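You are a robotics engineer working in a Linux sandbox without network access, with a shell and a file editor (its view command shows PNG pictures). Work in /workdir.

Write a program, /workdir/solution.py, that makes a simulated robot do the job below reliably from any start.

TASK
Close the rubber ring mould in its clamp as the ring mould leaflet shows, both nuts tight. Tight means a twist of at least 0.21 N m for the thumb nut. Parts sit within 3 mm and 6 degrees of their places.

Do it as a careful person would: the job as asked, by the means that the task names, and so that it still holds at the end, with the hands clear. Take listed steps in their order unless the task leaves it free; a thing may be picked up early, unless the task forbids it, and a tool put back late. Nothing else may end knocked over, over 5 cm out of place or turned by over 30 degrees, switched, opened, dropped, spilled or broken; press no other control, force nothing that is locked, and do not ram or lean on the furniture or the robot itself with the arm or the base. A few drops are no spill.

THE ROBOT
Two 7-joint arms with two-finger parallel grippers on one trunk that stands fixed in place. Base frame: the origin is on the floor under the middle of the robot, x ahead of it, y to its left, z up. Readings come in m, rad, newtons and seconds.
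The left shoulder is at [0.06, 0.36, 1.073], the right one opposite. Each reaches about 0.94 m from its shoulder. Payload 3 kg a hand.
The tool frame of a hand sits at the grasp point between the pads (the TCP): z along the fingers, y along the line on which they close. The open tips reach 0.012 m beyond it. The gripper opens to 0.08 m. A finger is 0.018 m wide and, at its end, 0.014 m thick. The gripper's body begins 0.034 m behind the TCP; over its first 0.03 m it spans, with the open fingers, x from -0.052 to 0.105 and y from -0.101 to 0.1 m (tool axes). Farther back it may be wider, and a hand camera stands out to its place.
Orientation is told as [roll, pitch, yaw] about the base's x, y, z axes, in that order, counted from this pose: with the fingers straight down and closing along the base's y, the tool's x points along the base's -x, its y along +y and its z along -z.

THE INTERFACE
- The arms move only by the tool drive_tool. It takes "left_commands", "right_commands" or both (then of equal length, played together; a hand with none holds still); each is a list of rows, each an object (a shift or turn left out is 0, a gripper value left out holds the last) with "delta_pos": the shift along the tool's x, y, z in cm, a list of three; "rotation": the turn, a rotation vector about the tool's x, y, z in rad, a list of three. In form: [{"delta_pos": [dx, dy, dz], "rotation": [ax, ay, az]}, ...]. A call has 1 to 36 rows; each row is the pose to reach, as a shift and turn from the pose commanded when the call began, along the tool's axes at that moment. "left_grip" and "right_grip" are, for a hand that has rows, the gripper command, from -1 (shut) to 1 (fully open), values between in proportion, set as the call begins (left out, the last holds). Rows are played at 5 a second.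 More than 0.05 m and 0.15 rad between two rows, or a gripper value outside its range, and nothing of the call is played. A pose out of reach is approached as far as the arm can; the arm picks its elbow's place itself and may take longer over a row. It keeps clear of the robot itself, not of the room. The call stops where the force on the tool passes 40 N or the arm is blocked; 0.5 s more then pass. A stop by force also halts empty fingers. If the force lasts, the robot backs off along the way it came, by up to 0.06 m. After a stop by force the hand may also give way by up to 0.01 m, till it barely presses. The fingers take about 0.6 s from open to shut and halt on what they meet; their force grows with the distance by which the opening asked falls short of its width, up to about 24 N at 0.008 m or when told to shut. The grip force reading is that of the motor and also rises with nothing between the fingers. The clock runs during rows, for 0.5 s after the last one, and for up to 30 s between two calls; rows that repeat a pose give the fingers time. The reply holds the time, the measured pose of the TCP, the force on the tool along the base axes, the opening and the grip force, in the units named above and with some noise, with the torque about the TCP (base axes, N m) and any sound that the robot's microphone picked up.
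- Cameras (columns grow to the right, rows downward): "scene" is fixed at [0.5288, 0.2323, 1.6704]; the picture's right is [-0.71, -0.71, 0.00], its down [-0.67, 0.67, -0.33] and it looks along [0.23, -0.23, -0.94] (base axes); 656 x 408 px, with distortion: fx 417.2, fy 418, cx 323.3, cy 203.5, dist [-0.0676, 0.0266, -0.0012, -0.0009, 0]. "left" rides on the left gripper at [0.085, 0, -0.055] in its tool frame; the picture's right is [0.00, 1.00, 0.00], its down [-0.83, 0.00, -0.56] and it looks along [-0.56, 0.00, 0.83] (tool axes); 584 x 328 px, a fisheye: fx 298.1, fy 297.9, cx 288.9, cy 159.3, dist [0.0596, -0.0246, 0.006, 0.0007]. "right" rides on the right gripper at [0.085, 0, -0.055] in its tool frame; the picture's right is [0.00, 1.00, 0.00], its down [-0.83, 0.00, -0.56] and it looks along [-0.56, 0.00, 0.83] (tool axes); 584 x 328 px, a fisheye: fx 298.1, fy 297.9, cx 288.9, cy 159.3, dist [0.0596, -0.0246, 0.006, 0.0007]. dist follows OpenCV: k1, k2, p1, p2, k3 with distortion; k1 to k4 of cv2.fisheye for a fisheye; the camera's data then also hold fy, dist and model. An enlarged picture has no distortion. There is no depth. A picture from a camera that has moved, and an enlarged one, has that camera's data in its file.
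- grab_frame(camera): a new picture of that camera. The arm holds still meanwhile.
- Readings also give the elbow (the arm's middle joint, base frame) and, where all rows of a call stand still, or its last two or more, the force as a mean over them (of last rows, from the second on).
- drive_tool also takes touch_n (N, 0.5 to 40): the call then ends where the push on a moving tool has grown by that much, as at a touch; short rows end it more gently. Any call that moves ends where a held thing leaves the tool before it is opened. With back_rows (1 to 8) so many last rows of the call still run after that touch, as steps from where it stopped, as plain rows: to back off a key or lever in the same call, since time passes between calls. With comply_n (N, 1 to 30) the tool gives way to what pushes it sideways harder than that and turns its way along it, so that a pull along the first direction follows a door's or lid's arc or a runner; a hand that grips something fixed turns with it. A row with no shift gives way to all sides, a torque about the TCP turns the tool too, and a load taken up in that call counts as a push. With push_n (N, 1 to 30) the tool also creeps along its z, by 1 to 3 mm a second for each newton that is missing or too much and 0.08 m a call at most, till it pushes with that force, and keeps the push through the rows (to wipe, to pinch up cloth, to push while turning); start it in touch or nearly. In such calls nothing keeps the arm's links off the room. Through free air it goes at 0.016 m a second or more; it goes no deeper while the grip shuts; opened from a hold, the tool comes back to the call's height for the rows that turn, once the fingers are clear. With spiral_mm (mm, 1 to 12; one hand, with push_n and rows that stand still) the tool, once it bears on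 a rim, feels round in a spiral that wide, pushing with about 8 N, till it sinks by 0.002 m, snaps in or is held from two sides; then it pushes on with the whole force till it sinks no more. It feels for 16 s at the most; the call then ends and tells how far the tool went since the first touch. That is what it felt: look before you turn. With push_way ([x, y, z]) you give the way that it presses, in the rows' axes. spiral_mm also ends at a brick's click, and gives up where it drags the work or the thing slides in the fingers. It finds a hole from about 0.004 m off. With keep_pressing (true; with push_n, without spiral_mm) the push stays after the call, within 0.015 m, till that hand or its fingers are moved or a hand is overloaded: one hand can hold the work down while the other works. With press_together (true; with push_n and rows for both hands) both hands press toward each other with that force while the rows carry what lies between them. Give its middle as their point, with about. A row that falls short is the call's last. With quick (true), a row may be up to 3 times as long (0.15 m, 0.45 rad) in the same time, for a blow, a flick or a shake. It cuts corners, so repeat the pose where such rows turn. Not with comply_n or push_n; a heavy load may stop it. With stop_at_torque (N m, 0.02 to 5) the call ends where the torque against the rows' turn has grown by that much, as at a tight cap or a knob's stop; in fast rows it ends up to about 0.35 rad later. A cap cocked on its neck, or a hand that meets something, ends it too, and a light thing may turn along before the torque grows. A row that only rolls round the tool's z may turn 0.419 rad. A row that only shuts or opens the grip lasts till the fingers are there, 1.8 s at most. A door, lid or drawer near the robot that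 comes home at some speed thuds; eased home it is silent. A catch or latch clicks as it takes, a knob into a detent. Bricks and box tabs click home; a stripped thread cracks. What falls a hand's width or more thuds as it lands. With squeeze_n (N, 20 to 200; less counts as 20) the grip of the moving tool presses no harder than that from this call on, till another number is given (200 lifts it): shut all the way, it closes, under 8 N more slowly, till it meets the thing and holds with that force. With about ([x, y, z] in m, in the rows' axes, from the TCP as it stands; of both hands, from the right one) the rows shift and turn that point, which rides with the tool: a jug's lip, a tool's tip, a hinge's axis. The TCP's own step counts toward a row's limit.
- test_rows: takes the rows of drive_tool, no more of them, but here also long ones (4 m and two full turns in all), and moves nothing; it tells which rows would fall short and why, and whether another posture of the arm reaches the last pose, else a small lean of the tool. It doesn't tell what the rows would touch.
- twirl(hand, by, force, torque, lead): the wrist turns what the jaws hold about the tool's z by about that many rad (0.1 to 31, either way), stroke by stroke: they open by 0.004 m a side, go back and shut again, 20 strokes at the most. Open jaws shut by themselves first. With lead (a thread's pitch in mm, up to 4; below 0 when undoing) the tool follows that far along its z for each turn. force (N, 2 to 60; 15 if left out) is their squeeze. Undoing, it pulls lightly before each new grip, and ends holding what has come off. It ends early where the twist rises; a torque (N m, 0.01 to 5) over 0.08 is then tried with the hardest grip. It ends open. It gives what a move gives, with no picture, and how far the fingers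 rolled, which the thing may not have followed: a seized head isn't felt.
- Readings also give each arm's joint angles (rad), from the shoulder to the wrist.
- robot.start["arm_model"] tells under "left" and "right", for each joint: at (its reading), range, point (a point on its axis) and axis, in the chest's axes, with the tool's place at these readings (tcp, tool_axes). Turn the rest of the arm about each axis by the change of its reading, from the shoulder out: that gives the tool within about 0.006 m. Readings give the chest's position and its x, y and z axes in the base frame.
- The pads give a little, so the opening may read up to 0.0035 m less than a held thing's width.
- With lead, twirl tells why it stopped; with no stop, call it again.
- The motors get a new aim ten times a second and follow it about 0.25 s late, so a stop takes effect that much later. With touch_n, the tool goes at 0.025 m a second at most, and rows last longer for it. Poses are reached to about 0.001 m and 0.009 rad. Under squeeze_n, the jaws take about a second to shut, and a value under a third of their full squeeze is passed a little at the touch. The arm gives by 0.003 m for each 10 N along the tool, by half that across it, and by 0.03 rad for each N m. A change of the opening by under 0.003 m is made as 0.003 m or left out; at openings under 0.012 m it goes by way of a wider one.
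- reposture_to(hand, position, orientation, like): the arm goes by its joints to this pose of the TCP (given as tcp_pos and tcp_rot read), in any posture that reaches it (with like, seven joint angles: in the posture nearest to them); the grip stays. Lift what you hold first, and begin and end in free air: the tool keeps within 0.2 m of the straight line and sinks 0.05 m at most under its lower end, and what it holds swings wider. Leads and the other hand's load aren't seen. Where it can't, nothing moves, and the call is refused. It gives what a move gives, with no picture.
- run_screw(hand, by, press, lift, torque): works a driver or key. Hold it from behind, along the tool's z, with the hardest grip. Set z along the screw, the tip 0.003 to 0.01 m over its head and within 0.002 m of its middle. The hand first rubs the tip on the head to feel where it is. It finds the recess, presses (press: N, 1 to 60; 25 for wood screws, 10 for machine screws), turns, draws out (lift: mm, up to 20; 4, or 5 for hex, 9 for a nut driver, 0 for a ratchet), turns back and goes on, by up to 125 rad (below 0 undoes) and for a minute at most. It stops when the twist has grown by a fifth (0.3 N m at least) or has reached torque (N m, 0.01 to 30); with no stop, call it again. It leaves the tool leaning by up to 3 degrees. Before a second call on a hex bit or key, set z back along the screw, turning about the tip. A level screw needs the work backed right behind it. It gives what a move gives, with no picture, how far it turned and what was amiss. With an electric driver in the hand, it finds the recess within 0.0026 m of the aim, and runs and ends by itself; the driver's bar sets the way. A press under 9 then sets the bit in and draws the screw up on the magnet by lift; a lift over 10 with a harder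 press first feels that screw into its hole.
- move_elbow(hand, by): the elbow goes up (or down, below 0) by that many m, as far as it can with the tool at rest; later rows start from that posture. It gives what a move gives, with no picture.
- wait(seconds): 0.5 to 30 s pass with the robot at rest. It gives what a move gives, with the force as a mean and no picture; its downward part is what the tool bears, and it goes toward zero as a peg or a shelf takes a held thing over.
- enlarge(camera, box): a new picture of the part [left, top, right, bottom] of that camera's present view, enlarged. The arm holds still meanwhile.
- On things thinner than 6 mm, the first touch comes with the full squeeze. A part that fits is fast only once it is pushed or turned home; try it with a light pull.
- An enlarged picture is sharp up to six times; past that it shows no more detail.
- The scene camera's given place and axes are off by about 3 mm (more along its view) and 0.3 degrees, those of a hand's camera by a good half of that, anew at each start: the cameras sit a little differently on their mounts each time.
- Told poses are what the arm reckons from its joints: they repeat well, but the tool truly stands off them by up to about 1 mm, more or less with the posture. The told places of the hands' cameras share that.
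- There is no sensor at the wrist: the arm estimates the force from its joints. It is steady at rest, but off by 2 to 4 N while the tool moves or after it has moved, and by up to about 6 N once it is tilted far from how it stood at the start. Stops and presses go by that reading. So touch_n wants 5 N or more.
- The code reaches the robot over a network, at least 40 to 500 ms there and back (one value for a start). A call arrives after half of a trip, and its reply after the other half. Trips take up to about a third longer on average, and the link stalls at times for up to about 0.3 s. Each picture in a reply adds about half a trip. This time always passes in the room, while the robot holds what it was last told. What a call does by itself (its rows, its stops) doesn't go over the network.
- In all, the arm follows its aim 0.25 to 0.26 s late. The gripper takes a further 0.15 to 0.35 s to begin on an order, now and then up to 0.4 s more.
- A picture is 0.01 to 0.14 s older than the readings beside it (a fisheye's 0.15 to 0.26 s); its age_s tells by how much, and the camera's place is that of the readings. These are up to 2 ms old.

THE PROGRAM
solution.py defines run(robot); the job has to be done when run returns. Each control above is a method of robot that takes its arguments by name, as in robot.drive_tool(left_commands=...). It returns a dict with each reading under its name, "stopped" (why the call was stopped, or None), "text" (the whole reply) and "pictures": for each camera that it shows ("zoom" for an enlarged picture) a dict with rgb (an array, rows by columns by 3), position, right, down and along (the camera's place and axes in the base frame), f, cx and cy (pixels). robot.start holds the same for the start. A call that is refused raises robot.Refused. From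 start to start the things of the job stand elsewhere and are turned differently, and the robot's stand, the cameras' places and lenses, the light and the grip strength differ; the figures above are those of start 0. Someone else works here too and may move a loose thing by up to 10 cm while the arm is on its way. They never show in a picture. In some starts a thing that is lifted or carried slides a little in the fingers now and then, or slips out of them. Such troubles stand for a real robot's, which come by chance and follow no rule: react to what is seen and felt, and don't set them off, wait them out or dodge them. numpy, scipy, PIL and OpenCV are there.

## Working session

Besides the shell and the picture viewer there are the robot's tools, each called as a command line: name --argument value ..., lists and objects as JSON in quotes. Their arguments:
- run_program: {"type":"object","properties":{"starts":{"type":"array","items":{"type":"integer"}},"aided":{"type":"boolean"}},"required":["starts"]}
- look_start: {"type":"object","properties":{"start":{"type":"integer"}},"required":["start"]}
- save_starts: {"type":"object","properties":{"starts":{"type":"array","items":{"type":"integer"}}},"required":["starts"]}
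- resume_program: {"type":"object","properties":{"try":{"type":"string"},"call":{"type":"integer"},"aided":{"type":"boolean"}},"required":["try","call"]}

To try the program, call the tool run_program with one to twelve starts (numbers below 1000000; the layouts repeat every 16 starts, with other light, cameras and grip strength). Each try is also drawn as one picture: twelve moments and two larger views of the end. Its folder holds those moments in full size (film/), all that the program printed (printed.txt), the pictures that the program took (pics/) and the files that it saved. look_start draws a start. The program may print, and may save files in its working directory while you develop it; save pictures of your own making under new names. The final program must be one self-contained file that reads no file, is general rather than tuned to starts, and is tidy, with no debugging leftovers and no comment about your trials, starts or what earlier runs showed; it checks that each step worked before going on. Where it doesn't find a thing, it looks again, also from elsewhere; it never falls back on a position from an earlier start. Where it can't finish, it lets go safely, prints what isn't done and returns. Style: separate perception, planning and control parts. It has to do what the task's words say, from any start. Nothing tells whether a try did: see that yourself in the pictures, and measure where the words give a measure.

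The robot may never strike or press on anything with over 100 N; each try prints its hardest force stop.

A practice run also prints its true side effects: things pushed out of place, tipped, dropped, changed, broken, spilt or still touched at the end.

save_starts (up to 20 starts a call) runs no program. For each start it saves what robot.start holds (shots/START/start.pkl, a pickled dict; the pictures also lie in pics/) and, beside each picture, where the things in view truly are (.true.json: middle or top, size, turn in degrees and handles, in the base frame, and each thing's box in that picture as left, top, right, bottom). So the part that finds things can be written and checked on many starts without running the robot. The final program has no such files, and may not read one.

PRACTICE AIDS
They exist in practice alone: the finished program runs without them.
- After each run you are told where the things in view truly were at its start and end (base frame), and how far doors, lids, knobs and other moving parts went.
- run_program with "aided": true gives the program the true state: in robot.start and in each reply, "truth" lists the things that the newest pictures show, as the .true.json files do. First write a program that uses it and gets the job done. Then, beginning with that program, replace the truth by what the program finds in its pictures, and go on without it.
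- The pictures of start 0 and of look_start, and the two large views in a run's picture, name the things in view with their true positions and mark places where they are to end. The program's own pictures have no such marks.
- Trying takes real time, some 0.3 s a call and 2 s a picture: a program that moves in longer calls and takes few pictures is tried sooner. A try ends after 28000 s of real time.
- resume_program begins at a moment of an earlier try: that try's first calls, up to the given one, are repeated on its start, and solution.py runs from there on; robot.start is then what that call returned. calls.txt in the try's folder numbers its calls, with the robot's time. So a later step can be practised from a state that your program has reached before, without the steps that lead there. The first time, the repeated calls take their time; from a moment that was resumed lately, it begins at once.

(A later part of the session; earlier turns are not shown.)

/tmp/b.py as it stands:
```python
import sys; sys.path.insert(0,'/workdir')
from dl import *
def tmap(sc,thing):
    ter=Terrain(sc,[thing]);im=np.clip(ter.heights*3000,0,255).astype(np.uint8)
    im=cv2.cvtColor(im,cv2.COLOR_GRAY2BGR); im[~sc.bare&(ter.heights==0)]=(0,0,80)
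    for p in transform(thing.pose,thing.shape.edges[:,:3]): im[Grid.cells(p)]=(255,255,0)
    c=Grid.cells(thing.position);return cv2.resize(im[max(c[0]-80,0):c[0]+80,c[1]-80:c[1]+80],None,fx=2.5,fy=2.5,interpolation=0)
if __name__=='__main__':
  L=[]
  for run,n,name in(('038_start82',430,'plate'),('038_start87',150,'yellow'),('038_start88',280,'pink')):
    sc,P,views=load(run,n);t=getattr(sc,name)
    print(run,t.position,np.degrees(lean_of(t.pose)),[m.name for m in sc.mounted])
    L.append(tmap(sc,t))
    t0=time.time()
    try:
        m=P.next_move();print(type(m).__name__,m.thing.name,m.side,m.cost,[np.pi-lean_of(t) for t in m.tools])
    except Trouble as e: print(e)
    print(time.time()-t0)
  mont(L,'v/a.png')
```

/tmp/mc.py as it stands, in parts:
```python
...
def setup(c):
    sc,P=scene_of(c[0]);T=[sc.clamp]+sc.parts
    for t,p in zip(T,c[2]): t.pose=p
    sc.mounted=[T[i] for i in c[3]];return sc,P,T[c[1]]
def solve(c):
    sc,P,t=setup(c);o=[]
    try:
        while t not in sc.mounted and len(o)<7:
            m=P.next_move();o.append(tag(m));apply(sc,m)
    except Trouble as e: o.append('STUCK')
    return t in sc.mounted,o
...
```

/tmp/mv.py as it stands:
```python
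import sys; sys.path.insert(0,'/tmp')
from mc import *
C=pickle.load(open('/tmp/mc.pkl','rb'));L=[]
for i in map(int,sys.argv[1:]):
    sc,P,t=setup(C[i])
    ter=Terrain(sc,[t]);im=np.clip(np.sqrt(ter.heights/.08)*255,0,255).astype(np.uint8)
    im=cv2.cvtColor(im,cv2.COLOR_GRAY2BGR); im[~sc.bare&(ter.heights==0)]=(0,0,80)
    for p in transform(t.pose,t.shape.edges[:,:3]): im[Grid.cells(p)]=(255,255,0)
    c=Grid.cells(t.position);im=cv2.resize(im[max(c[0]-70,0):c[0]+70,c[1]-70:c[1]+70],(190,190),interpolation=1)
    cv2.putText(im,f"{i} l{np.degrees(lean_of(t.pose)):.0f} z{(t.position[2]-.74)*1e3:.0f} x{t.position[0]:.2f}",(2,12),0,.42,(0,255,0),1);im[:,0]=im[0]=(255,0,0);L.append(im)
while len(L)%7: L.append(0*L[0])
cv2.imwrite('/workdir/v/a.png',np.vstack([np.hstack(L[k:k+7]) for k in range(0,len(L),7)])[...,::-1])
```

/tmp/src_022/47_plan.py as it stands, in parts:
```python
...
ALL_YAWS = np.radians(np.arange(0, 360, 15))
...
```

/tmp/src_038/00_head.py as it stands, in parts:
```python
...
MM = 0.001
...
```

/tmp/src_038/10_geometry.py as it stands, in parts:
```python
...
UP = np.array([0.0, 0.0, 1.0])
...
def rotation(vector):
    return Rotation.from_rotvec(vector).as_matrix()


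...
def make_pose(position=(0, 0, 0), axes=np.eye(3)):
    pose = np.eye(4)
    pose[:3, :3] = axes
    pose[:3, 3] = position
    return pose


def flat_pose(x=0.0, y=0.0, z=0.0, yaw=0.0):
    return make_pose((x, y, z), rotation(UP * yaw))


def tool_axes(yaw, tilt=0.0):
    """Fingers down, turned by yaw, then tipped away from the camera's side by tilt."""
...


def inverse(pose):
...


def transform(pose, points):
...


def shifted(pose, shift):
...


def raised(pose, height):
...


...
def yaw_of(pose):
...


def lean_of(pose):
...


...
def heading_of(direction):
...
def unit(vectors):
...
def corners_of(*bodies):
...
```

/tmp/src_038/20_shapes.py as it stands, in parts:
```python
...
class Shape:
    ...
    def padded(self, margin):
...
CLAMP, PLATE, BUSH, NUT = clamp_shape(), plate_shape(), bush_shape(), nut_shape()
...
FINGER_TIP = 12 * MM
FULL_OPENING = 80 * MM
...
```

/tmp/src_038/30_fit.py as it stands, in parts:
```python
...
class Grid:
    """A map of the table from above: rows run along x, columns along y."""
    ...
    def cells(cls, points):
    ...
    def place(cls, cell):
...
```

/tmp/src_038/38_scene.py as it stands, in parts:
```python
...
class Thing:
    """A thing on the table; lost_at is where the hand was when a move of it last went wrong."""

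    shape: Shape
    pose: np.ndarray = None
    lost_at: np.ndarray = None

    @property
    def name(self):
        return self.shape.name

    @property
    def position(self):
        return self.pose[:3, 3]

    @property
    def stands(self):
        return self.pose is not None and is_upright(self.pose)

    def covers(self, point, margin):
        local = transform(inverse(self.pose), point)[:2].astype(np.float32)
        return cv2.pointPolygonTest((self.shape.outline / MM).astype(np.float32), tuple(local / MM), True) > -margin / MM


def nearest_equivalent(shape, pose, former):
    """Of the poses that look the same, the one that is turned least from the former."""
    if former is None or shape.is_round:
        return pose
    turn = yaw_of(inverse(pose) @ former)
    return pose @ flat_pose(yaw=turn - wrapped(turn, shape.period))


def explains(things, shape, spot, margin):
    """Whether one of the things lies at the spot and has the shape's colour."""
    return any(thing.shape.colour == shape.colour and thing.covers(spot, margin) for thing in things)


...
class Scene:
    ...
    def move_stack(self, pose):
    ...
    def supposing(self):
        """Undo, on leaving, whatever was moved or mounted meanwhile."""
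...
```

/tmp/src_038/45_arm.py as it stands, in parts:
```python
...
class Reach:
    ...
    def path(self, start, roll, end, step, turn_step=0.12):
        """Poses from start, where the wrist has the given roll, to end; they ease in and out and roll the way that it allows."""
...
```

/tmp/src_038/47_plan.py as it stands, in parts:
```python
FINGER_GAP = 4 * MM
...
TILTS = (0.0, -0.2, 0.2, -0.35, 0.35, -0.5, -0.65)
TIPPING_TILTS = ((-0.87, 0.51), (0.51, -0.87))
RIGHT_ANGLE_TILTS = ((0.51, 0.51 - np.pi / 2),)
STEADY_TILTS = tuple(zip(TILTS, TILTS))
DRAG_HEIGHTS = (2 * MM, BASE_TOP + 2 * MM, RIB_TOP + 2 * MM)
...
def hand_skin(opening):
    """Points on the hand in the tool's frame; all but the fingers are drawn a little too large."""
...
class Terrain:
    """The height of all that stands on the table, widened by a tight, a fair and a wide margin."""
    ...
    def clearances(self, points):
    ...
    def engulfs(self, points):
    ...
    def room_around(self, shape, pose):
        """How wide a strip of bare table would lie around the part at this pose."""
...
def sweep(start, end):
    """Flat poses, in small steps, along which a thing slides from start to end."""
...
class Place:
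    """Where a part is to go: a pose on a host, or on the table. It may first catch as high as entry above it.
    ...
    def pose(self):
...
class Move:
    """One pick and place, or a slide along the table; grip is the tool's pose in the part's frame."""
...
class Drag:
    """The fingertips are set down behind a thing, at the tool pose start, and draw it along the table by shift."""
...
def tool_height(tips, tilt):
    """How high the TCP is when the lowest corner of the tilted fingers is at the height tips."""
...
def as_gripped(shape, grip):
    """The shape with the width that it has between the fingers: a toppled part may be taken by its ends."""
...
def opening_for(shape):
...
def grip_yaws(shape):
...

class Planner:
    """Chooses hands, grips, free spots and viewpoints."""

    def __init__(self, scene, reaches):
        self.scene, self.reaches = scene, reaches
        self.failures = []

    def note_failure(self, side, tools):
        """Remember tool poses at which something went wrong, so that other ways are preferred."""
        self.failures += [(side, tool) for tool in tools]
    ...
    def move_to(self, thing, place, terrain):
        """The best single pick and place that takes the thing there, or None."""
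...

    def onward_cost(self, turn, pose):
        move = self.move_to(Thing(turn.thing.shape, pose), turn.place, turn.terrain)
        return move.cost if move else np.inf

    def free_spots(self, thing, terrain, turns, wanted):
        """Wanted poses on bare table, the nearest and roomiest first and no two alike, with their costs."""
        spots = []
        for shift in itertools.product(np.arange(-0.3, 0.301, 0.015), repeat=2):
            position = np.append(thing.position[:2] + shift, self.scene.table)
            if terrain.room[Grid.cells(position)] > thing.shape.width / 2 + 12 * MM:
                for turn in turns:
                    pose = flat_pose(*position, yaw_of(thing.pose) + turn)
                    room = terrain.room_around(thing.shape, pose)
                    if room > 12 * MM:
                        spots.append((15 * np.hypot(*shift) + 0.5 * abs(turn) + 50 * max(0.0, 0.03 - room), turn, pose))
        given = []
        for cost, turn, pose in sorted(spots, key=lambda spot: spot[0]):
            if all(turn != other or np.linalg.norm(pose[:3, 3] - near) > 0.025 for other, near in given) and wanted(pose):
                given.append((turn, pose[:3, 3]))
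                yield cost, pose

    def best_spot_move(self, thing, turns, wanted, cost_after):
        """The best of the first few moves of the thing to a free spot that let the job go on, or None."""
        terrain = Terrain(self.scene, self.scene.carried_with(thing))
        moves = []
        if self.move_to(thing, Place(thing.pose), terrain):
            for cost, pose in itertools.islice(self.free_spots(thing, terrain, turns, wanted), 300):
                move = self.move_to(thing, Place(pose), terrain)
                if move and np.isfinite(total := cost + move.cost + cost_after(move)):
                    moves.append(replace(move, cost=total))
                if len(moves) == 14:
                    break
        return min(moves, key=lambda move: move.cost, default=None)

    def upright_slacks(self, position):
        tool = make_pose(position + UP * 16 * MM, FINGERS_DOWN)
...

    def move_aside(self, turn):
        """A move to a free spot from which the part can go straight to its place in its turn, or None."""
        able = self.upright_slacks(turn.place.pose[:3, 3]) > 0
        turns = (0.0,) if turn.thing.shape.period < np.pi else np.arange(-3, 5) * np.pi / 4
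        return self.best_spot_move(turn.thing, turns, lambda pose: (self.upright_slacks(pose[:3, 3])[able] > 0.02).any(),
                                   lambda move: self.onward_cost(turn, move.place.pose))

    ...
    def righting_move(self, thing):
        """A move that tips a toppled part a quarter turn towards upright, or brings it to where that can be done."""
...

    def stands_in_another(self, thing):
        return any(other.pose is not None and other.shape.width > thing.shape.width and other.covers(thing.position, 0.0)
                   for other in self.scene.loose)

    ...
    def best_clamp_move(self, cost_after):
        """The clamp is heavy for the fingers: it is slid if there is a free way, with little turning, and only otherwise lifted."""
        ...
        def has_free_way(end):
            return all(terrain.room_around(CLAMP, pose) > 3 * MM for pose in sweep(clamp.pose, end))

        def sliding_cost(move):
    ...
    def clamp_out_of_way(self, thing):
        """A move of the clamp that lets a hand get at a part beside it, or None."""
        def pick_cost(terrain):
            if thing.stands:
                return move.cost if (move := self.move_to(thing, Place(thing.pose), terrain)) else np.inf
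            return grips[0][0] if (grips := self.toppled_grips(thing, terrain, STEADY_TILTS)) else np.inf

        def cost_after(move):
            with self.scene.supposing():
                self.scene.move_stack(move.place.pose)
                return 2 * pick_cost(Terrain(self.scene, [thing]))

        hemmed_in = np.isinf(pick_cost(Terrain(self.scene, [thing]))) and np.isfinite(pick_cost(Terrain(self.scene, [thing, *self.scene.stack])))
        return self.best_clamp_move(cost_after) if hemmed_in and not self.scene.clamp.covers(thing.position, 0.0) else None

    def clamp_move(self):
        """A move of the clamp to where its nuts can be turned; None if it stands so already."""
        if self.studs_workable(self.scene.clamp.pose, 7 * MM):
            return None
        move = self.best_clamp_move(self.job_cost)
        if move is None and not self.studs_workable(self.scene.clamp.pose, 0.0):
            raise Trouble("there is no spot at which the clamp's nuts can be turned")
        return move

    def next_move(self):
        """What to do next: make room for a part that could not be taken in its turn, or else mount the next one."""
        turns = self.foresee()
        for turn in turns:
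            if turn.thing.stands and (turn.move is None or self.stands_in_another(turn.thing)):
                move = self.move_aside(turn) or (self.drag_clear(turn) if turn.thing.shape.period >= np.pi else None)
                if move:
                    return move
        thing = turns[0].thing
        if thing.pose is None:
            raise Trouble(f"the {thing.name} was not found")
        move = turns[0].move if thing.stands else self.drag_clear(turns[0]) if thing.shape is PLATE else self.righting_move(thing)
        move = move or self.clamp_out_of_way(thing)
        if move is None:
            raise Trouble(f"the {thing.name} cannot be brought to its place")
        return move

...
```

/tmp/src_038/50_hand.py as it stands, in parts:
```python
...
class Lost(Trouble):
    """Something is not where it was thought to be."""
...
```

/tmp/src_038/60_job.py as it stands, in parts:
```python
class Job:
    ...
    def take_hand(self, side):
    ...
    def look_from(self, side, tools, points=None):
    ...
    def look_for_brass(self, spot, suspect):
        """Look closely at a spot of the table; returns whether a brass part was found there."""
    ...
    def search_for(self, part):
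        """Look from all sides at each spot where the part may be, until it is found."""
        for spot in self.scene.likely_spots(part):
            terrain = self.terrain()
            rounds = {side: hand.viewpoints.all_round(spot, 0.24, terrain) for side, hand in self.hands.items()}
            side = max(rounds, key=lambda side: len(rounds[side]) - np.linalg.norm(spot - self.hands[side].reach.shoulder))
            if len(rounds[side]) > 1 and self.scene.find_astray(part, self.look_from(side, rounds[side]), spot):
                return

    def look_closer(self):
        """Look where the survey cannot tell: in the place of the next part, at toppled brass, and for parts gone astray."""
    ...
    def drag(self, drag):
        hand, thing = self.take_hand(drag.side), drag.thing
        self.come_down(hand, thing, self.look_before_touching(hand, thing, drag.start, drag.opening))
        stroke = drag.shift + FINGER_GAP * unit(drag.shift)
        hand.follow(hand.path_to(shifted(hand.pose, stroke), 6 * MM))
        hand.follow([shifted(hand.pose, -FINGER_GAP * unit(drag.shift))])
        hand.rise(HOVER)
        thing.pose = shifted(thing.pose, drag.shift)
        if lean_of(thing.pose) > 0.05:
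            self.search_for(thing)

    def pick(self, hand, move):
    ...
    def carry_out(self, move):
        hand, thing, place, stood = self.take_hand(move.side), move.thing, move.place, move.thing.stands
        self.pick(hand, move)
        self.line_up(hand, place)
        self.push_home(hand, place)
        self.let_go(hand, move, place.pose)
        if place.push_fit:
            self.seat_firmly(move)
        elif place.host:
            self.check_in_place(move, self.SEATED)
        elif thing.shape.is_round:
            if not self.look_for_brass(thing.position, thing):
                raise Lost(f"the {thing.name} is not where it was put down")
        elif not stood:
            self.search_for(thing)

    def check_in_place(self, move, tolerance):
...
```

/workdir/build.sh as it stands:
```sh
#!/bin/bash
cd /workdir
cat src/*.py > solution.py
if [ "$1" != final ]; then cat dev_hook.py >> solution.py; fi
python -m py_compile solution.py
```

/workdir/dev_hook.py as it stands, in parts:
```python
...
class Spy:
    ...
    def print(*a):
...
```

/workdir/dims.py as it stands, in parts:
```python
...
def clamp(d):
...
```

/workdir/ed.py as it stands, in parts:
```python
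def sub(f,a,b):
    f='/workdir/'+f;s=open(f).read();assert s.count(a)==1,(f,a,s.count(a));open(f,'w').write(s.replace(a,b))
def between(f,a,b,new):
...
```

```bash
cd /workdir && cat > /tmp/e.py <<'E'
import sys; sys.path.insert(0,'/workdir')
from ed import *
f='src/38_scene.py'
between(f,'    def covers(self, point, margin):','\n\ndef nearest_equivalent','''    def gap_to(self, point):
        """How far the point lies outside the thing, as seen from above."""
        hull = cv2.convexHull((corners_of((self.shape.solids, self.pose))[:, :2] / MM).astype(np.float32))
        return -MM * cv2.pointPolygonTest(hull, tuple(map(float, point[:2] / MM)), True)
''')
sub(f,'thing.covers(spot, margin)','thing.gap_to(spot) < margin')
f='src/47_plan.py'
sub(f,'other.covers(thing.position, 0.0)','other.gap_to(thing.position) < 0')
sub(f,'''class Planner:
''','''def righting_tilts(thing):
    """The tool's tilts before and after it tips a toppled part; onto a narrow foot it has to be a full quarter turn."""
    onto_narrow_foot = thing.shape is BUSH if abs(thing.pose[2, 2]) < 0.5 else thing.shape.soft
    return RIGHT_ANGLE_TILTS if onto_narrow_foot else TIPPING_TILTS


def holds_on(thing, tipping):
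    """Where the fingers may take a part however it lies: (cost, heading, point of its underside).

    To be tipped it is taken near the end that is to come up; only to be carried, also farther in or by both its ends.
    """
    shape, axis = thing.shape, thing.pose[:3, 2]
    middle, lying = transform(thing.pose, UP * shape.height / 2), abs(axis[2]) < 0.5
    upward, depth = (unit(UP - axis[2] * axis), shape.width / 2) if lying else (np.sign(axis[2]) * axis, shape.height / 2)
    if not lying and shape.period < np.pi:
        turns, insets = grip_yaws(shape), (4.5 * MM,)
    elif tipping:
        turns, insets = (0.0,) if lying and not shape.reversible else (0.0, np.pi), (4.5 * MM,)
    else:
        turns, insets = np.arange(4) * np.pi / 2, (shape.width / 2, 12 * MM, 4.5 * MM)
    for turn, inset in itertools.product(turns, insets):
        heading = turn + (heading_of(axis) if lying else yaw_of(thing.pose))
        ahead = unit(np.cross(rotation(UP * heading)[:, 1], upward))
        outward = ((corners_of((shape.solids, thing.pose)) - middle) @ ahead).max() - inset
        yield 60 * abs(inset - insets[0]), heading, middle + outward * ahead - depth * upward


def cheapest(moves):
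    return min((move for move in moves if np.isfinite(move.cost)), key=lambda move: move.cost, default=None)


class Planner:
''')
between(f,'    def onward_cost(self, turn, pose):','    def free_spots','''    def onward_cost(self, turn, pose):
        """How hard it is to go on with the part from this pose: to its place or, if it has toppled, a quarter turn up."""
        thing = Thing(turn.thing.shape, pose)
        if thing.stands:
            return move.cost if (move := self.move_to(thing, turn.place, turn.terrain)) else np.inf
        return grips[0][0] if (grips := self.free_grips(thing, turn.terrain, righting_tilts(thing))) else np.inf

    def pick_cost(self, thing, terrain):
        """How hard it is to pick the part up at all."""
        if thing.stands:
            return move.cost if (move := self.move_to(thing, Place(thing.pose), terrain)) else np.inf
        return grips[0][0] if (grips := self.free_grips(thing, terrain, STEADY_TILTS)) else np.inf

''')
sub(f,'''                    break
        return min(moves, key=lambda move: move.cost, default=None)
''','''                    break
        return cheapest(moves)
''')
between(f,'    def move_aside(self, turn):','    def stands_in_another','''    def move_aside(self, turn, wanted=lambda position: True):
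        """A move to a free spot from which the part can go straight to its place in its turn, or None."""
        def suits(pose):
            return wanted(pose[:3, 3]) and (self.upright_slacks(pose[:3, 3])[able] > 0.02).any()

        able = self.upright_slacks(turn.place.pose[:3, 3]) > 0
        turns = (0.0,) if turn.thing.shape.period < np.pi else np.arange(-3, 5) * np.pi / 4
        return self.best_spot_move(turn.thing, turns, suits, lambda move: self.onward_cost(turn, move.place.pose))

    def dragging_tools(self, frame, skin):
        """Ways to set the fingers down behind a part that is to go against the frame's x: (cost, tool, opening).

        They stand side by side or, less steadily, shut and one behind the other.
        """
        local = transform(inverse(frame), skin)
        rear_top = local[local[:, 0] > local[:, 0].max() - 5 * MM, 2].max()
        spread = round(float(np.clip(np.ptp(local[:, 1]) - 21 * MM, 0.0, 0.06)), 3)
        for quarter, tilt, tips in itertools.product(range(4), TILTS[:5], DRAG_HEIGHTS):
            opening, axes = 0.0 if quarter % 2 else spread, tool_axes(quarter * np.pi / 2, tilt)
            tool = make_pose(UP * tool_height(tips, tilt) - FINGER_TIP * axes[:, 2] * (1, 1, 0), axes)
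            hand = transform(tool, hand_skin(opening))
            if tips < rear_top - 4 * MM and (front := hand[hand[:, 2] < rear_top + 2 * MM, 0].min()) > -25 * MM:
                behind = flat_pose(local[:, 0].max() + FINGER_GAP - front)
                yield 1.5 * (quarter % 2) + 2 * abs(tilt) + 20 * tips, frame @ behind @ tool, opening

    def drag_clear(self, turn):
        """A drag that brings a flat part out to where it can be gripped, and off whatever it leans on; or None."""
        def ends_of(frame):
            for shift in np.outer(np.arange(10, 200, 10) * MM, -frame[:3, 0]):
                if terrain.engulfs(core + 1.1 * shift):
                    return
                if (room := terrain.room_around(thing.shape, end := shifted(flat, shift))) > 6 * MM:
                    onward = min(self.onward_cost(turn, end), 4 + self.pick_cost(Thing(thing.shape, end), terrain))
                    yield onward + 20 * np.linalg.norm(shift) + 50 * max(0.0, 0.02 - room), shift

        thing, terrain, drags = turn.thing, Terrain(self.scene, [turn.thing]), []
        skin, core = (transform(thing.pose, thing.shape.padded(margin)[0].skin(4 * MM)) for margin in (0.0, -3.5 * MM))
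        flat = flat_pose(*skin.mean(0)[:2], self.scene.table, yaw_of(thing.pose))
        for frame in (flat @ flat_pose(yaw=quarter * np.pi / 2) for quarter in range(4)):
            ends = [end for end in ends_of(frame) if np.isfinite(end[0])]
            ends = ends[:1] + sorted(ends[1:], key=lambda end: end[0])[:1]
            for side, (awkward, start, opening), (onward, shift) in itertools.product(self.reaches, self.dragging_tools(frame, skin), ends):
                if np.isfinite(self.cost(side, terrain, start, opening)):
                    stages = np.linspace(0, 1.1, int(np.linalg.norm(shift) / (8 * MM)) + 2)[:, None] * shift
                    cost = max(self.cost(side, terrain, shifted(start, stage), opening) for stage in stages)
                    drags.append(Drag(side, thing, start, opening, shift, onward + awkward + cost))
        return cheapest(drags)

    def free_grips(self, thing, terrain, tilts):
        """Grips on a part however it lies, with the first of two tilts; the best first: (cost, side, grip, later tilt)."""
        top, grips = corners_of((thing.shape.solids, thing.pose))[:, 2].max(), []
        for (awkward, heading, spot), (tilt, later), turn in itertools.product(holds_on(thing, tilts is not STEADY_TILTS), tilts, (0.0, np.pi)):
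            height = max(max(spot[2], self.scene.table) + tool_height(2 * MM, tilt), top - 20 * MM)
            tool = make_pose((*spot[:2], height), tool_axes(heading + turn, tilt))
            gripped = as_gripped(thing.shape, grip := inverse(thing.pose) @ tool)
            if (tilt == later or (tilt > later) == (turn > 0)) and gripped.width < FULL_OPENING - FINGER_GAP:
                grips += [(awkward + self.cost(side, terrain, tool, opening_for(gripped)), side, grip, later) for side in self.reaches]
        return sorted((grip for grip in grips if np.isfinite(grip[0])), key=lambda grip: grip[0])

    def free_moves(self, thing, terrain, tilts):
        """Moves of a part, however it lies, to roomy spots, with the tool going from the first of two tilts to the second."""
        grips = self.free_grips(thing, terrain, tilts)[:3]
        spots = self.free_spots(thing, terrain, (0.0,), lambda pose: terrain.room_around(thing.shape, pose) > 25 * MM
                                and self.upright_slacks(pose[:3, 3]).max() > 0.05) if grips else ()
        for (spot_cost, spot), (grip_cost, side, grip, tilt) in itertools.product(itertools.islice(spots, 40), grips):
            opening, load = opening_for(as_gripped(thing.shape, grip)), corners_of((thing.shape.solids, inverse(grip)))
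            crowding = 25 * max(0.0, 0.17 - np.linalg.norm(spot[:2, 3] - self.scene.clamp.position[:2]))
            for yaw in ALL_YAWS:
                tool = make_pose(spot[:3, 3], tool_axes(yaw, tilt))
                tool = raised(tool, max(self.scene.table - transform(tool, load)[:, 2].min(), tool_height(1.5 * MM, tilt)))
                if terrain.room[Grid.cells(transform(tool, load))].min() > 10 * MM:
                    cost = 0.3 * spot_cost + grip_cost + crowding + self.cost(side, terrain, tool, opening)
                    yield Move(side, thing, grip, Place(tool @ inverse(grip)), cost)

    def carry_clear(self, turn):
        """A move by any grip that brings a part out to where the job can go on with it, or None."""
        moves = (replace(move, cost=move.cost + self.onward_cost(turn, move.place.pose))
                 for move in self.free_moves(turn.thing, turn.terrain, STEADY_TILTS) if np.isfinite(move.cost))
        return cheapest(itertools.islice((move for move in moves if np.isfinite(move.cost)), 60))

    def neighbour_aside(self, thing, turns):
        """A move that takes the nearest loose part away from the thing, or None."""
        near = [turn for turn in turns if turn.thing.stands and thing.gap_to(turn.thing.position) < 0.05]
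        moves = (self.move_aside(turn, lambda position: thing.gap_to(position) > 0.1)
                 for turn in sorted(near, key=lambda turn: thing.gap_to(turn.thing.position)))
        return next(filter(None, moves), None)

    def rescues(self, turn, later_turns):
        """Ways, the best first, to go on with a part that has toppled or is hemmed in; None for each that is not open."""
        thing = turn.thing
        if not thing.stands:
            yield cheapest(self.free_moves(thing, turn.terrain, righting_tilts(thing)))
        if thing.shape is not PLATE:
            yield self.carry_clear(turn)
        yield self.neighbour_aside(thing, later_turns)
        yield self.clamp_out_of_way(thing)

''')
between(f,'        def pick_cost(terrain):','    def clamp_move','''        def cost_after(move):
            with self.scene.supposing():
                self.scene.move_stack(move.place.pose)
                return 2 * self.pick_cost(thing, Terrain(self.scene, [thing]))

        now, without = (self.pick_cost(thing, Terrain(self.scene, [thing, *absent])) for absent in ((), self.scene.stack))
        hemmed_in = np.isinf(now) and np.isfinite(without) and self.scene.clamp.gap_to(thing.position) > 0
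        return self.best_clamp_move(cost_after) if hemmed_in else None

''')
sub(f,'''        move = turns[0].move if thing.stands else self.drag_clear(turns[0]) if thing.shape is PLATE else self.righting_move(thing)
        move = move or self.clamp_out_of_way(thing)
''','''        move = turns[0].move or next(filter(None, self.rescues(turns[0], turns[1:])), None)
''')
sub(f,'''        if not thing.stands:
            yield cheapest(self.free_moves(thing, turn.terrain, righting_tilts(thing)))
        if thing.shape is not PLATE:
            yield self.carry_clear(turn)
''','''        if thing.shape is not PLATE:
            yield None if thing.stands else cheapest(self.free_moves(thing, turn.terrain, righting_tilts(thing)))
            yield self.carry_clear(turn)
        if thing.shape is PLATE or (thing.shape.soft and thing.stands):
            yield self.drag_clear(turn)
''')
sub(f,'''                move = self.move_aside(turn) or (self.drag_clear(turn) if turn.thing.shape.period >= np.pi else None)
''','''                move = self.move_aside(turn) or (self.drag_clear(turn) if turn.thing.shape is PLATE else None)
''')
sub(f,"for pose in sweep(clamp.pose, end))\n","for pose in sweep(clamp.pose, end)[2:])\n")
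E
python /tmp/e.py; export OMP_NUM_THREADS=1 OPENBLAS_NUM_THREADS=1; (python /tmp/p.py 0 8 > /tmp/p1.txt & python /tmp/p.py 8 16 > /tmp/p2.txt; wait); cat /tmp/p1.txt /tmp/p2.txt | sed 's/ [0-9.]*$//' | diff - <(sed 's/ [0-9.]*$//' /tmp/po.txt); time python /tmp/mc.py bad
```

```text
3c3
< 2 yel:r 3.0 | sto:r 0.0 | sli:l 0.1 | pin:l 0.0 | pre:r 0.0 | thu:l 0.0 | thu:r 0.0 | spr:l 0.0
---
> 2 yel:r 3.0 | sto:r 0.0 | sli:l 0.1 | pin:l 0.0 | pre:r 0.0 | thu:l 0.0 | thu:l 0.0 | spr:l 0.0
13c13
< 12 DRAG pressure plate right [-0.04  0.   -0.  ] t0.35 2.9 | yel:r 2.4 | sto:r 0.0 | sli:r 0.1 | pin:r 0.2 | pre:r 0.0 | thu:r 0.0 | thu:r 0.0 | spr:r 0.0
---
> 12 DRAG pressure plate right [-0.04  0.   -0.  ] t0.35 2.5 | yel:r 2.4 | sto:r 0.0 | sli:r 0.1 | pin:r 0.2 | pre:r 0.0 | thu:r 0.0 | thu:r 0.0 | spr:r 0.0
yellow 11 / 11 []
    {'mv:yel mount:yel': 9, 'mv:yel mv:yel mv:yel mount:yel': 2}
stout 21 / 24 [37, 245, 398]
    {'mv:sto mv:sto mount:sto': 8, 'mv:sto mount:sto': 5, 'mv:cla mv:sto mv:sto mount:sto': 4, 'STUCK': 3, 'mv:cla mv:sto mount:sto': 2, 'mv:thu mv:cla DRAG:pre mv:sto mount:sto': 1, 'mv:sli mv:cla mv:sto mv:sto mount:sto': 1}
slim 26 / 31 [164, 190, 283, 343, 402]
    {'mv:sli mv:sli mount:sli': 9, 'mv:sli mount:sli': 5, 'mv:cla mv:sli mv:sli mount:sli': 5, 'STUCK': 5, 'mv:cla mv:sli mount:sli': 4, 'mv:pin mv:sli mv:sli mount:sli': 1, 'mv:cla mv:thu mv:sli mv:sli mount:sli': 1}
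pink 19 / 20 [135]
    {'mv:pin mount:pin': 7, 'mv:pin mv:pin mount:pin': 4, 'DRAG:pin mount:pin': 4, 'mv:pin mv:pin mv:pin mount:pin': 3, 'mv:pin mv:pin mv:pin mv:pin mount:pin': 1, 'STUCK': 1}
plate 11 / 15 [114, 140, 142, 320]
    {'DRAG:pre mount:pre': 11, 'STUCK': 2, 'mv:spr STUCK': 1, 'mv:thu STUCK': 1}
bush 1 / 8 [117, 205, 297, 357, 477, 478, 479]
    {'STUCK': 7, 'mv:spr mv:spr mount:spr': 1}
real	1m54.778s
user	3m33.992s
sys	0m2.500s
```

```bash
cd /workdir && python /tmp/mv.py 37 245 398 164 190 283 343 402 135 114 140 142 320 117
```

```text
(no output)
```

View /workdir/v/a.png

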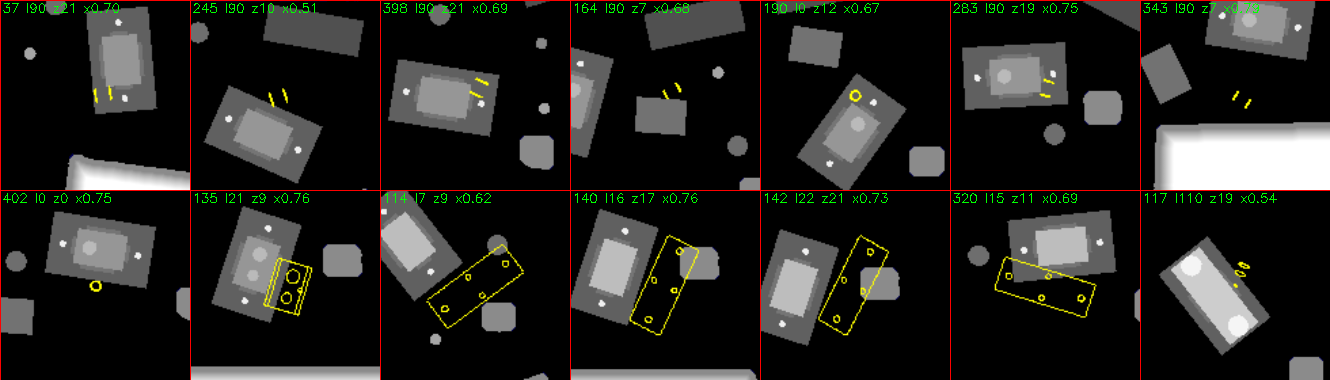

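```bash
cd /workdir && cat > /tmp/e.py <<'E'
import sys; sys.path.insert(0,'/workdir')
from ed import *
f='src/47_plan.py'
sub(f,"itertools.product(range(4), TILTS[:5], DRAG_HEIGHTS)","itertools.product(range(4), (*TILTS, 0.5), DRAG_HEIGHTS)")
sub(f,'"""A drag that brings a flat part out','"""A drag that brings a part out')
between(f,"        skin, core = (transform(thing.pose, thing.shape.padded(margin)[0]","            ends = [end for end",'''        skin, core = (transform(thing.pose, np.concatenate([solid.skin(4 * MM) for solid in solids]))
                      for solids in (thing.shape.solids, thing.shape.padded(-3.5 * MM)[:1]))
        flat = flat_pose(*skin.mean(0)[:2], self.scene.table, thing.heading)
        for frame in (flat @ flat_pose(yaw=yaw) for yaw in ALL_YAWS[::3 if thing.shape.period < np.pi else 6]):
''')
sub(f,"heading = turn + (heading_of(axis) if lying else yaw_of(thing.pose))","heading = thing.heading + turn")
sub(f,"middle, lying = transform(thing.pose, UP * shape.height / 2), abs(axis[2]) < 0.5","middle, lying = transform(thing.pose, UP * shape.height / 2), thing.lies")
sub(f,"thing.shape is BUSH if abs(thing.pose[2, 2]) < 0.5 else","thing.shape is BUSH if thing.lies else")
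sub(f,'''        if thing.shape is PLATE or (thing.shape.soft and thing.stands):
            yield self.drag_clear(turn)
        yield self.neighbour_aside(thing, later_turns)
        yield self.clamp_out_of_way(thing)
''','''        yield self.neighbour_aside(thing, later_turns)
        yield self.drag_clear(turn)
        yield self.clamp_out_of_way(thing)
''')
sub('src/38_scene.py','''    def gap_to(self''','''    @property
    def lies(self):
        return abs(self.pose[2, 2]) < 0.5

    @property
    def heading(self):
        return heading_of(self.pose[:3, 2]) if self.lies else yaw_of(self.pose)

    def gap_to(self''')
E
python /tmp/e.py; export OMP_NUM_THREADS=1 OPENBLAS_NUM_THREADS=1; cat > /tmp/ms.py <<'E'
import sys; sys.path.insert(0,'/tmp')
from mc import *
import multiprocessing as mp
C=pickle.load(open('/tmp/mc.pkl','rb'));I=list(map(int,sys.argv[1:]))
def g(i):
    t0=time.time();r=solve(C[i]);return i,r,round(time.time()-t0)
with mp.Pool(2) as p:
    for r in p.map(g,I,1): print(r)
E
python /tmp/ms.py 37 245 398 164 190 283 343 402 135 114 140 142 320 117 205 297 357 477 478 479
```

```text
(37, (False, ['STUCK']), 3)
(245, (True, ['DRAG:sto', 'mv:sto', 'mv:sto', 'mount:sto']), 3)
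(398, (False, ['STUCK']), 1)
(164, (False, ['STUCK']), 2)
(190, (False, ['STUCK']), 3)
(283, (False, ['STUCK']), 2)
(343, (True, ['DRAG:sli', 'DRAG:sli', 'DRAG:sli', 'mv:sli', 'mv:sli', 'mount:sli']), 13)
(402, (True, ['DRAG:sli', 'mount:sli']), 4)
(135, (False, ['STUCK']), 23)
(114, (False, ['mv:spr', 'STUCK']), 1)
(140, (False, ['STUCK']), 0)
(142, (False, ['STUCK']), 0)
(320, (False, ['mv:thu', 'STUCK']), 1)
(117, (False, ['STUCK']), 2)
(205, (False, ['STUCK']), 3)
(297, (False, ['STUCK']), 4)
(357, (True, ['DRAG:spr', 'mv:spr', 'mv:spr', 'mv:spr', 'mount:spr']), 4)
(477, (False, ['STUCK']), 5)
(478, (False, ['STUCK']), 7)
(479, (False, ['DRAG:spr', 'STUCK']), 14)
```

```bash
cd /workdir && cat > /tmp/d.py <<'E'
import sys; sys.path.insert(0,'/tmp')
from mc import *
C=pickle.load(open('/tmp/mc.pkl','rb'))
for i in map(int,sys.argv[1:]):
    sc,P,t=setup(C[i]);ter=Terrain(sc,[t])
    print(i,'rel',transform(inverse(sc.clamp.pose),transform(t.pose,UP*t.shape.height/2))*1e3,np.degrees(t.heading-yaw_of(sc.clamp.pose)))
    print(' grips',[(round(g[0],1),g[1],g[3]) for g in P.free_grips(t,ter,STEADY_TILTS)[:4]])
    skin=transform(t.pose,np.concatenate([s.skin(4*MM) for s in t.shape.solids]));core=transform(t.pose,t.shape.padded(-3.5*MM)[0].skin(4*MM))
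    flat=flat_pose(*skin.mean(0)[:2],sc.table,t.heading)
    for yaw in ALL_YAWS[::3 if t.shape.period<np.pi else 6]:
        fr=flat@flat_pose(yaw=yaw);free=next((d for d in range(10,200,10) if ter.engulfs(core-1.1e-3*d*fr[:3,0])),200)
        T=list(P.dragging_tools(fr,skin))
        print('  ',round(np.degrees(yaw)),'free',free,'tools',len(T),'clear',sum(ter.clearances(transform(x,hand_skin(o)))[0]>.0005 for _,x,o in T),'ok',sum(np.isfinite(P.cost(s,ter,x,o)) for _,x,o in T for s in P.reaches))
E
python /tmp/d.py 37 190 283 164 320 135
```

```text
37 rel [ 47.41 -31.6   20.95] 93.93897023503992
 grips []
   0 free 200 tools 83 clear 0 ok 0
   45 free 200 tools 83 clear 0 ok 0
   90 free 90 tools 87 clear 1 ok 1
   135 free 170 tools 83 clear 10 ok 10
   180 free 20 tools 82 clear 20 ok 27
   225 free 10 tools 83 clear 27 ok 38
   270 free 10 tools 87 clear 0 ok 0
   315 free 110 tools 83 clear 0 ok 0
190 rel [47.99 27.23 23.  ] -273.28325985254475
 grips []
   0 free 20 tools 70 clear 26 ok 33
   45 free 200 tools 70 clear 8 ok 14
   90 free 200 tools 70 clear 0 ok 0
   135 free 200 tools 70 clear 0 ok 0
   180 free 200 tools 70 clear 0 ok 0
   225 free 200 tools 70 clear 0 ok 0
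   270 free 10 tools 70 clear 19 ok 28
   315 free 10 tools 70 clear 31 ok 52
283 rel [-45.93  20.92  18.77] 252.63211236876478
 grips []
   0 free 160 tools 88 clear 0 ok 0
   45 free 180 tools 88 clear 0 ok 0
   90 free 50 tools 91 clear 0 ok 0
   135 free 200 tools 88 clear 0 ok 0
   180 free 20 tools 88 clear 6 ok 2
   225 free 10 tools 88 clear 26 ok 7
   270 free 10 tools 91 clear 24 ok 14
   315 free 10 tools 88 clear 0 ok 0
164 rel [  51.76 -140.94    7.37] -45.410455018460006
 grips []
   0 free 10 tools 30 clear 25 ok 36
   45 free 10 tools 30 clear 26 ok 37
   90 free 10 tools 30 clear 25 ok 38
   135 free 200 tools 30 clear 2 ok 4
   180 free 60 tools 30 clear 0 ok 0
   225 free 70 tools 30 clear 0 ok 0
   270 free 60 tools 31 clear 0 ok 0
   315 free 80 tools 30 clear 0 ok 0
320 rel [30.79 56.26 14.61] 156.76500743103074
 grips []
   0 free 60 tools 60 clear 32 ok 27
   90 free 160 tools 83 clear 0 ok 0
   180 free 60 tools 83 clear 25 ok 34
   270 free 10 tools 30 clear 12 ok 8
135 rel [-16.33 -54.33  16.54] 1.5662496607259937
 grips [(np.float64(0.8), 'left', 0.35), (np.float64(0.8), 'left', 0.35), (np.float64(1.1), 'left', -0.35), (np.float64(1.1), 'left', -0.35)]
   0 free 80 tools 71 clear 21 ok 23
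   90 free 30 tools 83 clear 0 ok 0
   180 free 200 tools 71 clear 0 ok 0
   270 free 10 tools 30 clear 2 ok 2
```

```bash
cd /workdir && grep -n "def levelled" -A3 src/*.py && cat > /tmp/e.py <<'E'
import sys; sys.path.insert(0,'/workdir')
from ed import *
f='src/47_plan.py'
sub(f,'''        if thing.stands:
            return move.cost if (move := self.move_to(thing, turn.place, turn.terrain)) else np.inf
''','''        if thing.stands:
            thing.pose = flat_pose(*pose[:2, 3], self.scene.table, yaw_of(pose))
            return move.cost if (move := self.move_to(thing, turn.place, turn.terrain)) else np.inf
''')
f='src/60_job.py'
sub(f,'''        if lean_of(thing.pose) > 0.05:
            self.search_for(thing)
''','''        self.find_again(thing, lean_of(thing.pose) < 0.05)
''')
sub(f,'''        elif thing.shape.is_round:
            if not self.look_for_brass(thing.position, thing):
                raise Lost(f"the {thing.name} is not where it was put down")
        elif not stood:
            self.search_for(thing)
''','''        else:
            self.find_again(thing, was_level)

    def find_again(self, thing, was_level):
        """Look for a thing that was left on the table, if it may have rolled or settled."""
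        found = self.look_for_brass(thing.position, thing) if thing.shape.is_round else was_level
        if not (found or self.search_for(thing)):
            raise Lost(f"the {thing.name} is not where it was left")
        thing.lost_at = None
''')
sub(f,"hand, thing, place, stood = self.take_hand(move.side), move.thing, move.place, move.thing.stands","hand, thing, place, was_level = self.take_hand(move.side), move.thing, move.place, lean_of(move.thing.pose) < 0.05")
sub(f,'''        """Look from all sides at each spot where the part may be, until it is found."""''','''        """Look from all sides at each spot where the part may be; returns whether it was found."""''')
sub(f,'''self.look_from(side, rounds[side]), spot):
                return
''','''self.look_from(side, rounds[side]), spot):
                return True
        return False
''')
E
python /tmp/e.py; export OMP_NUM_THREADS=1 OPENBLAS_NUM_THREADS=1;python /tmp/ms.py 135 4 120 262; python /tmp/b.py; grep -n "toppled_\|righting_move\|search_for" dev_hook.py resume.py chaos.py
```

```text
src/35_find.py:12:def levelled(pose):
src/35_find.py-13-    return flat_pose(*pose[:3, 3], yaw_of(pose))
src/35_find.py-14-
src/35_find.py-15-
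(135, (True, ['mv:pin', 'mount:pin']), 0)
(4, (True, ['mv:yel', 'mount:yel']), 1)
(120, (True, ['mv:yel', 'mv:yel', 'mv:yel', 'mount:yel']), 1)
(262, (True, ['DRAG:pre', 'mount:pre']), 0)
038_start82 [0.72 0.07 0.74] 0.4983503942827954 ['yellow mould half', 'stout core', 'slim core', 'pink mould half']
Move sprue bush right 1.4440124015526383 [1.0043636889722762e-05, 0.0]
0.937098503112793
038_start87 [0.67 0.08 0.75] 15.649927224695235 []
Move yellow mould half left 3.7635818937495706 [0.3500000000000001, 0.35000000000000053]
0.6784830093383789
038_start88 [ 0.63 -0.03  0.76] 179.76837565567612 ['yellow mould half', 'stout core', 'slim core']
Move pink mould half left 1.9773373719564942 [3.332000941824731e-08, 3.332000941824731e-08]
0.6227269172668457
dev_hook.py:136:    for name in('carry_out','slide','fasten','drag','run_down','tighten','take_stock','search_for'):
```

```bash
cd /workdir && ./build.sh; (cat chaos.py; echo "SEED=0;DROP=dict(yellow=1,stout=1,slim=1,pink=1,pressure=2,sprue=1)") >> solution.py; rm -rf runs/036_*/pics runs/037_*/pics; df -h /workdir | tail -1
```

```text
/dev/vda        252G  2.5G   79G   3% /
```

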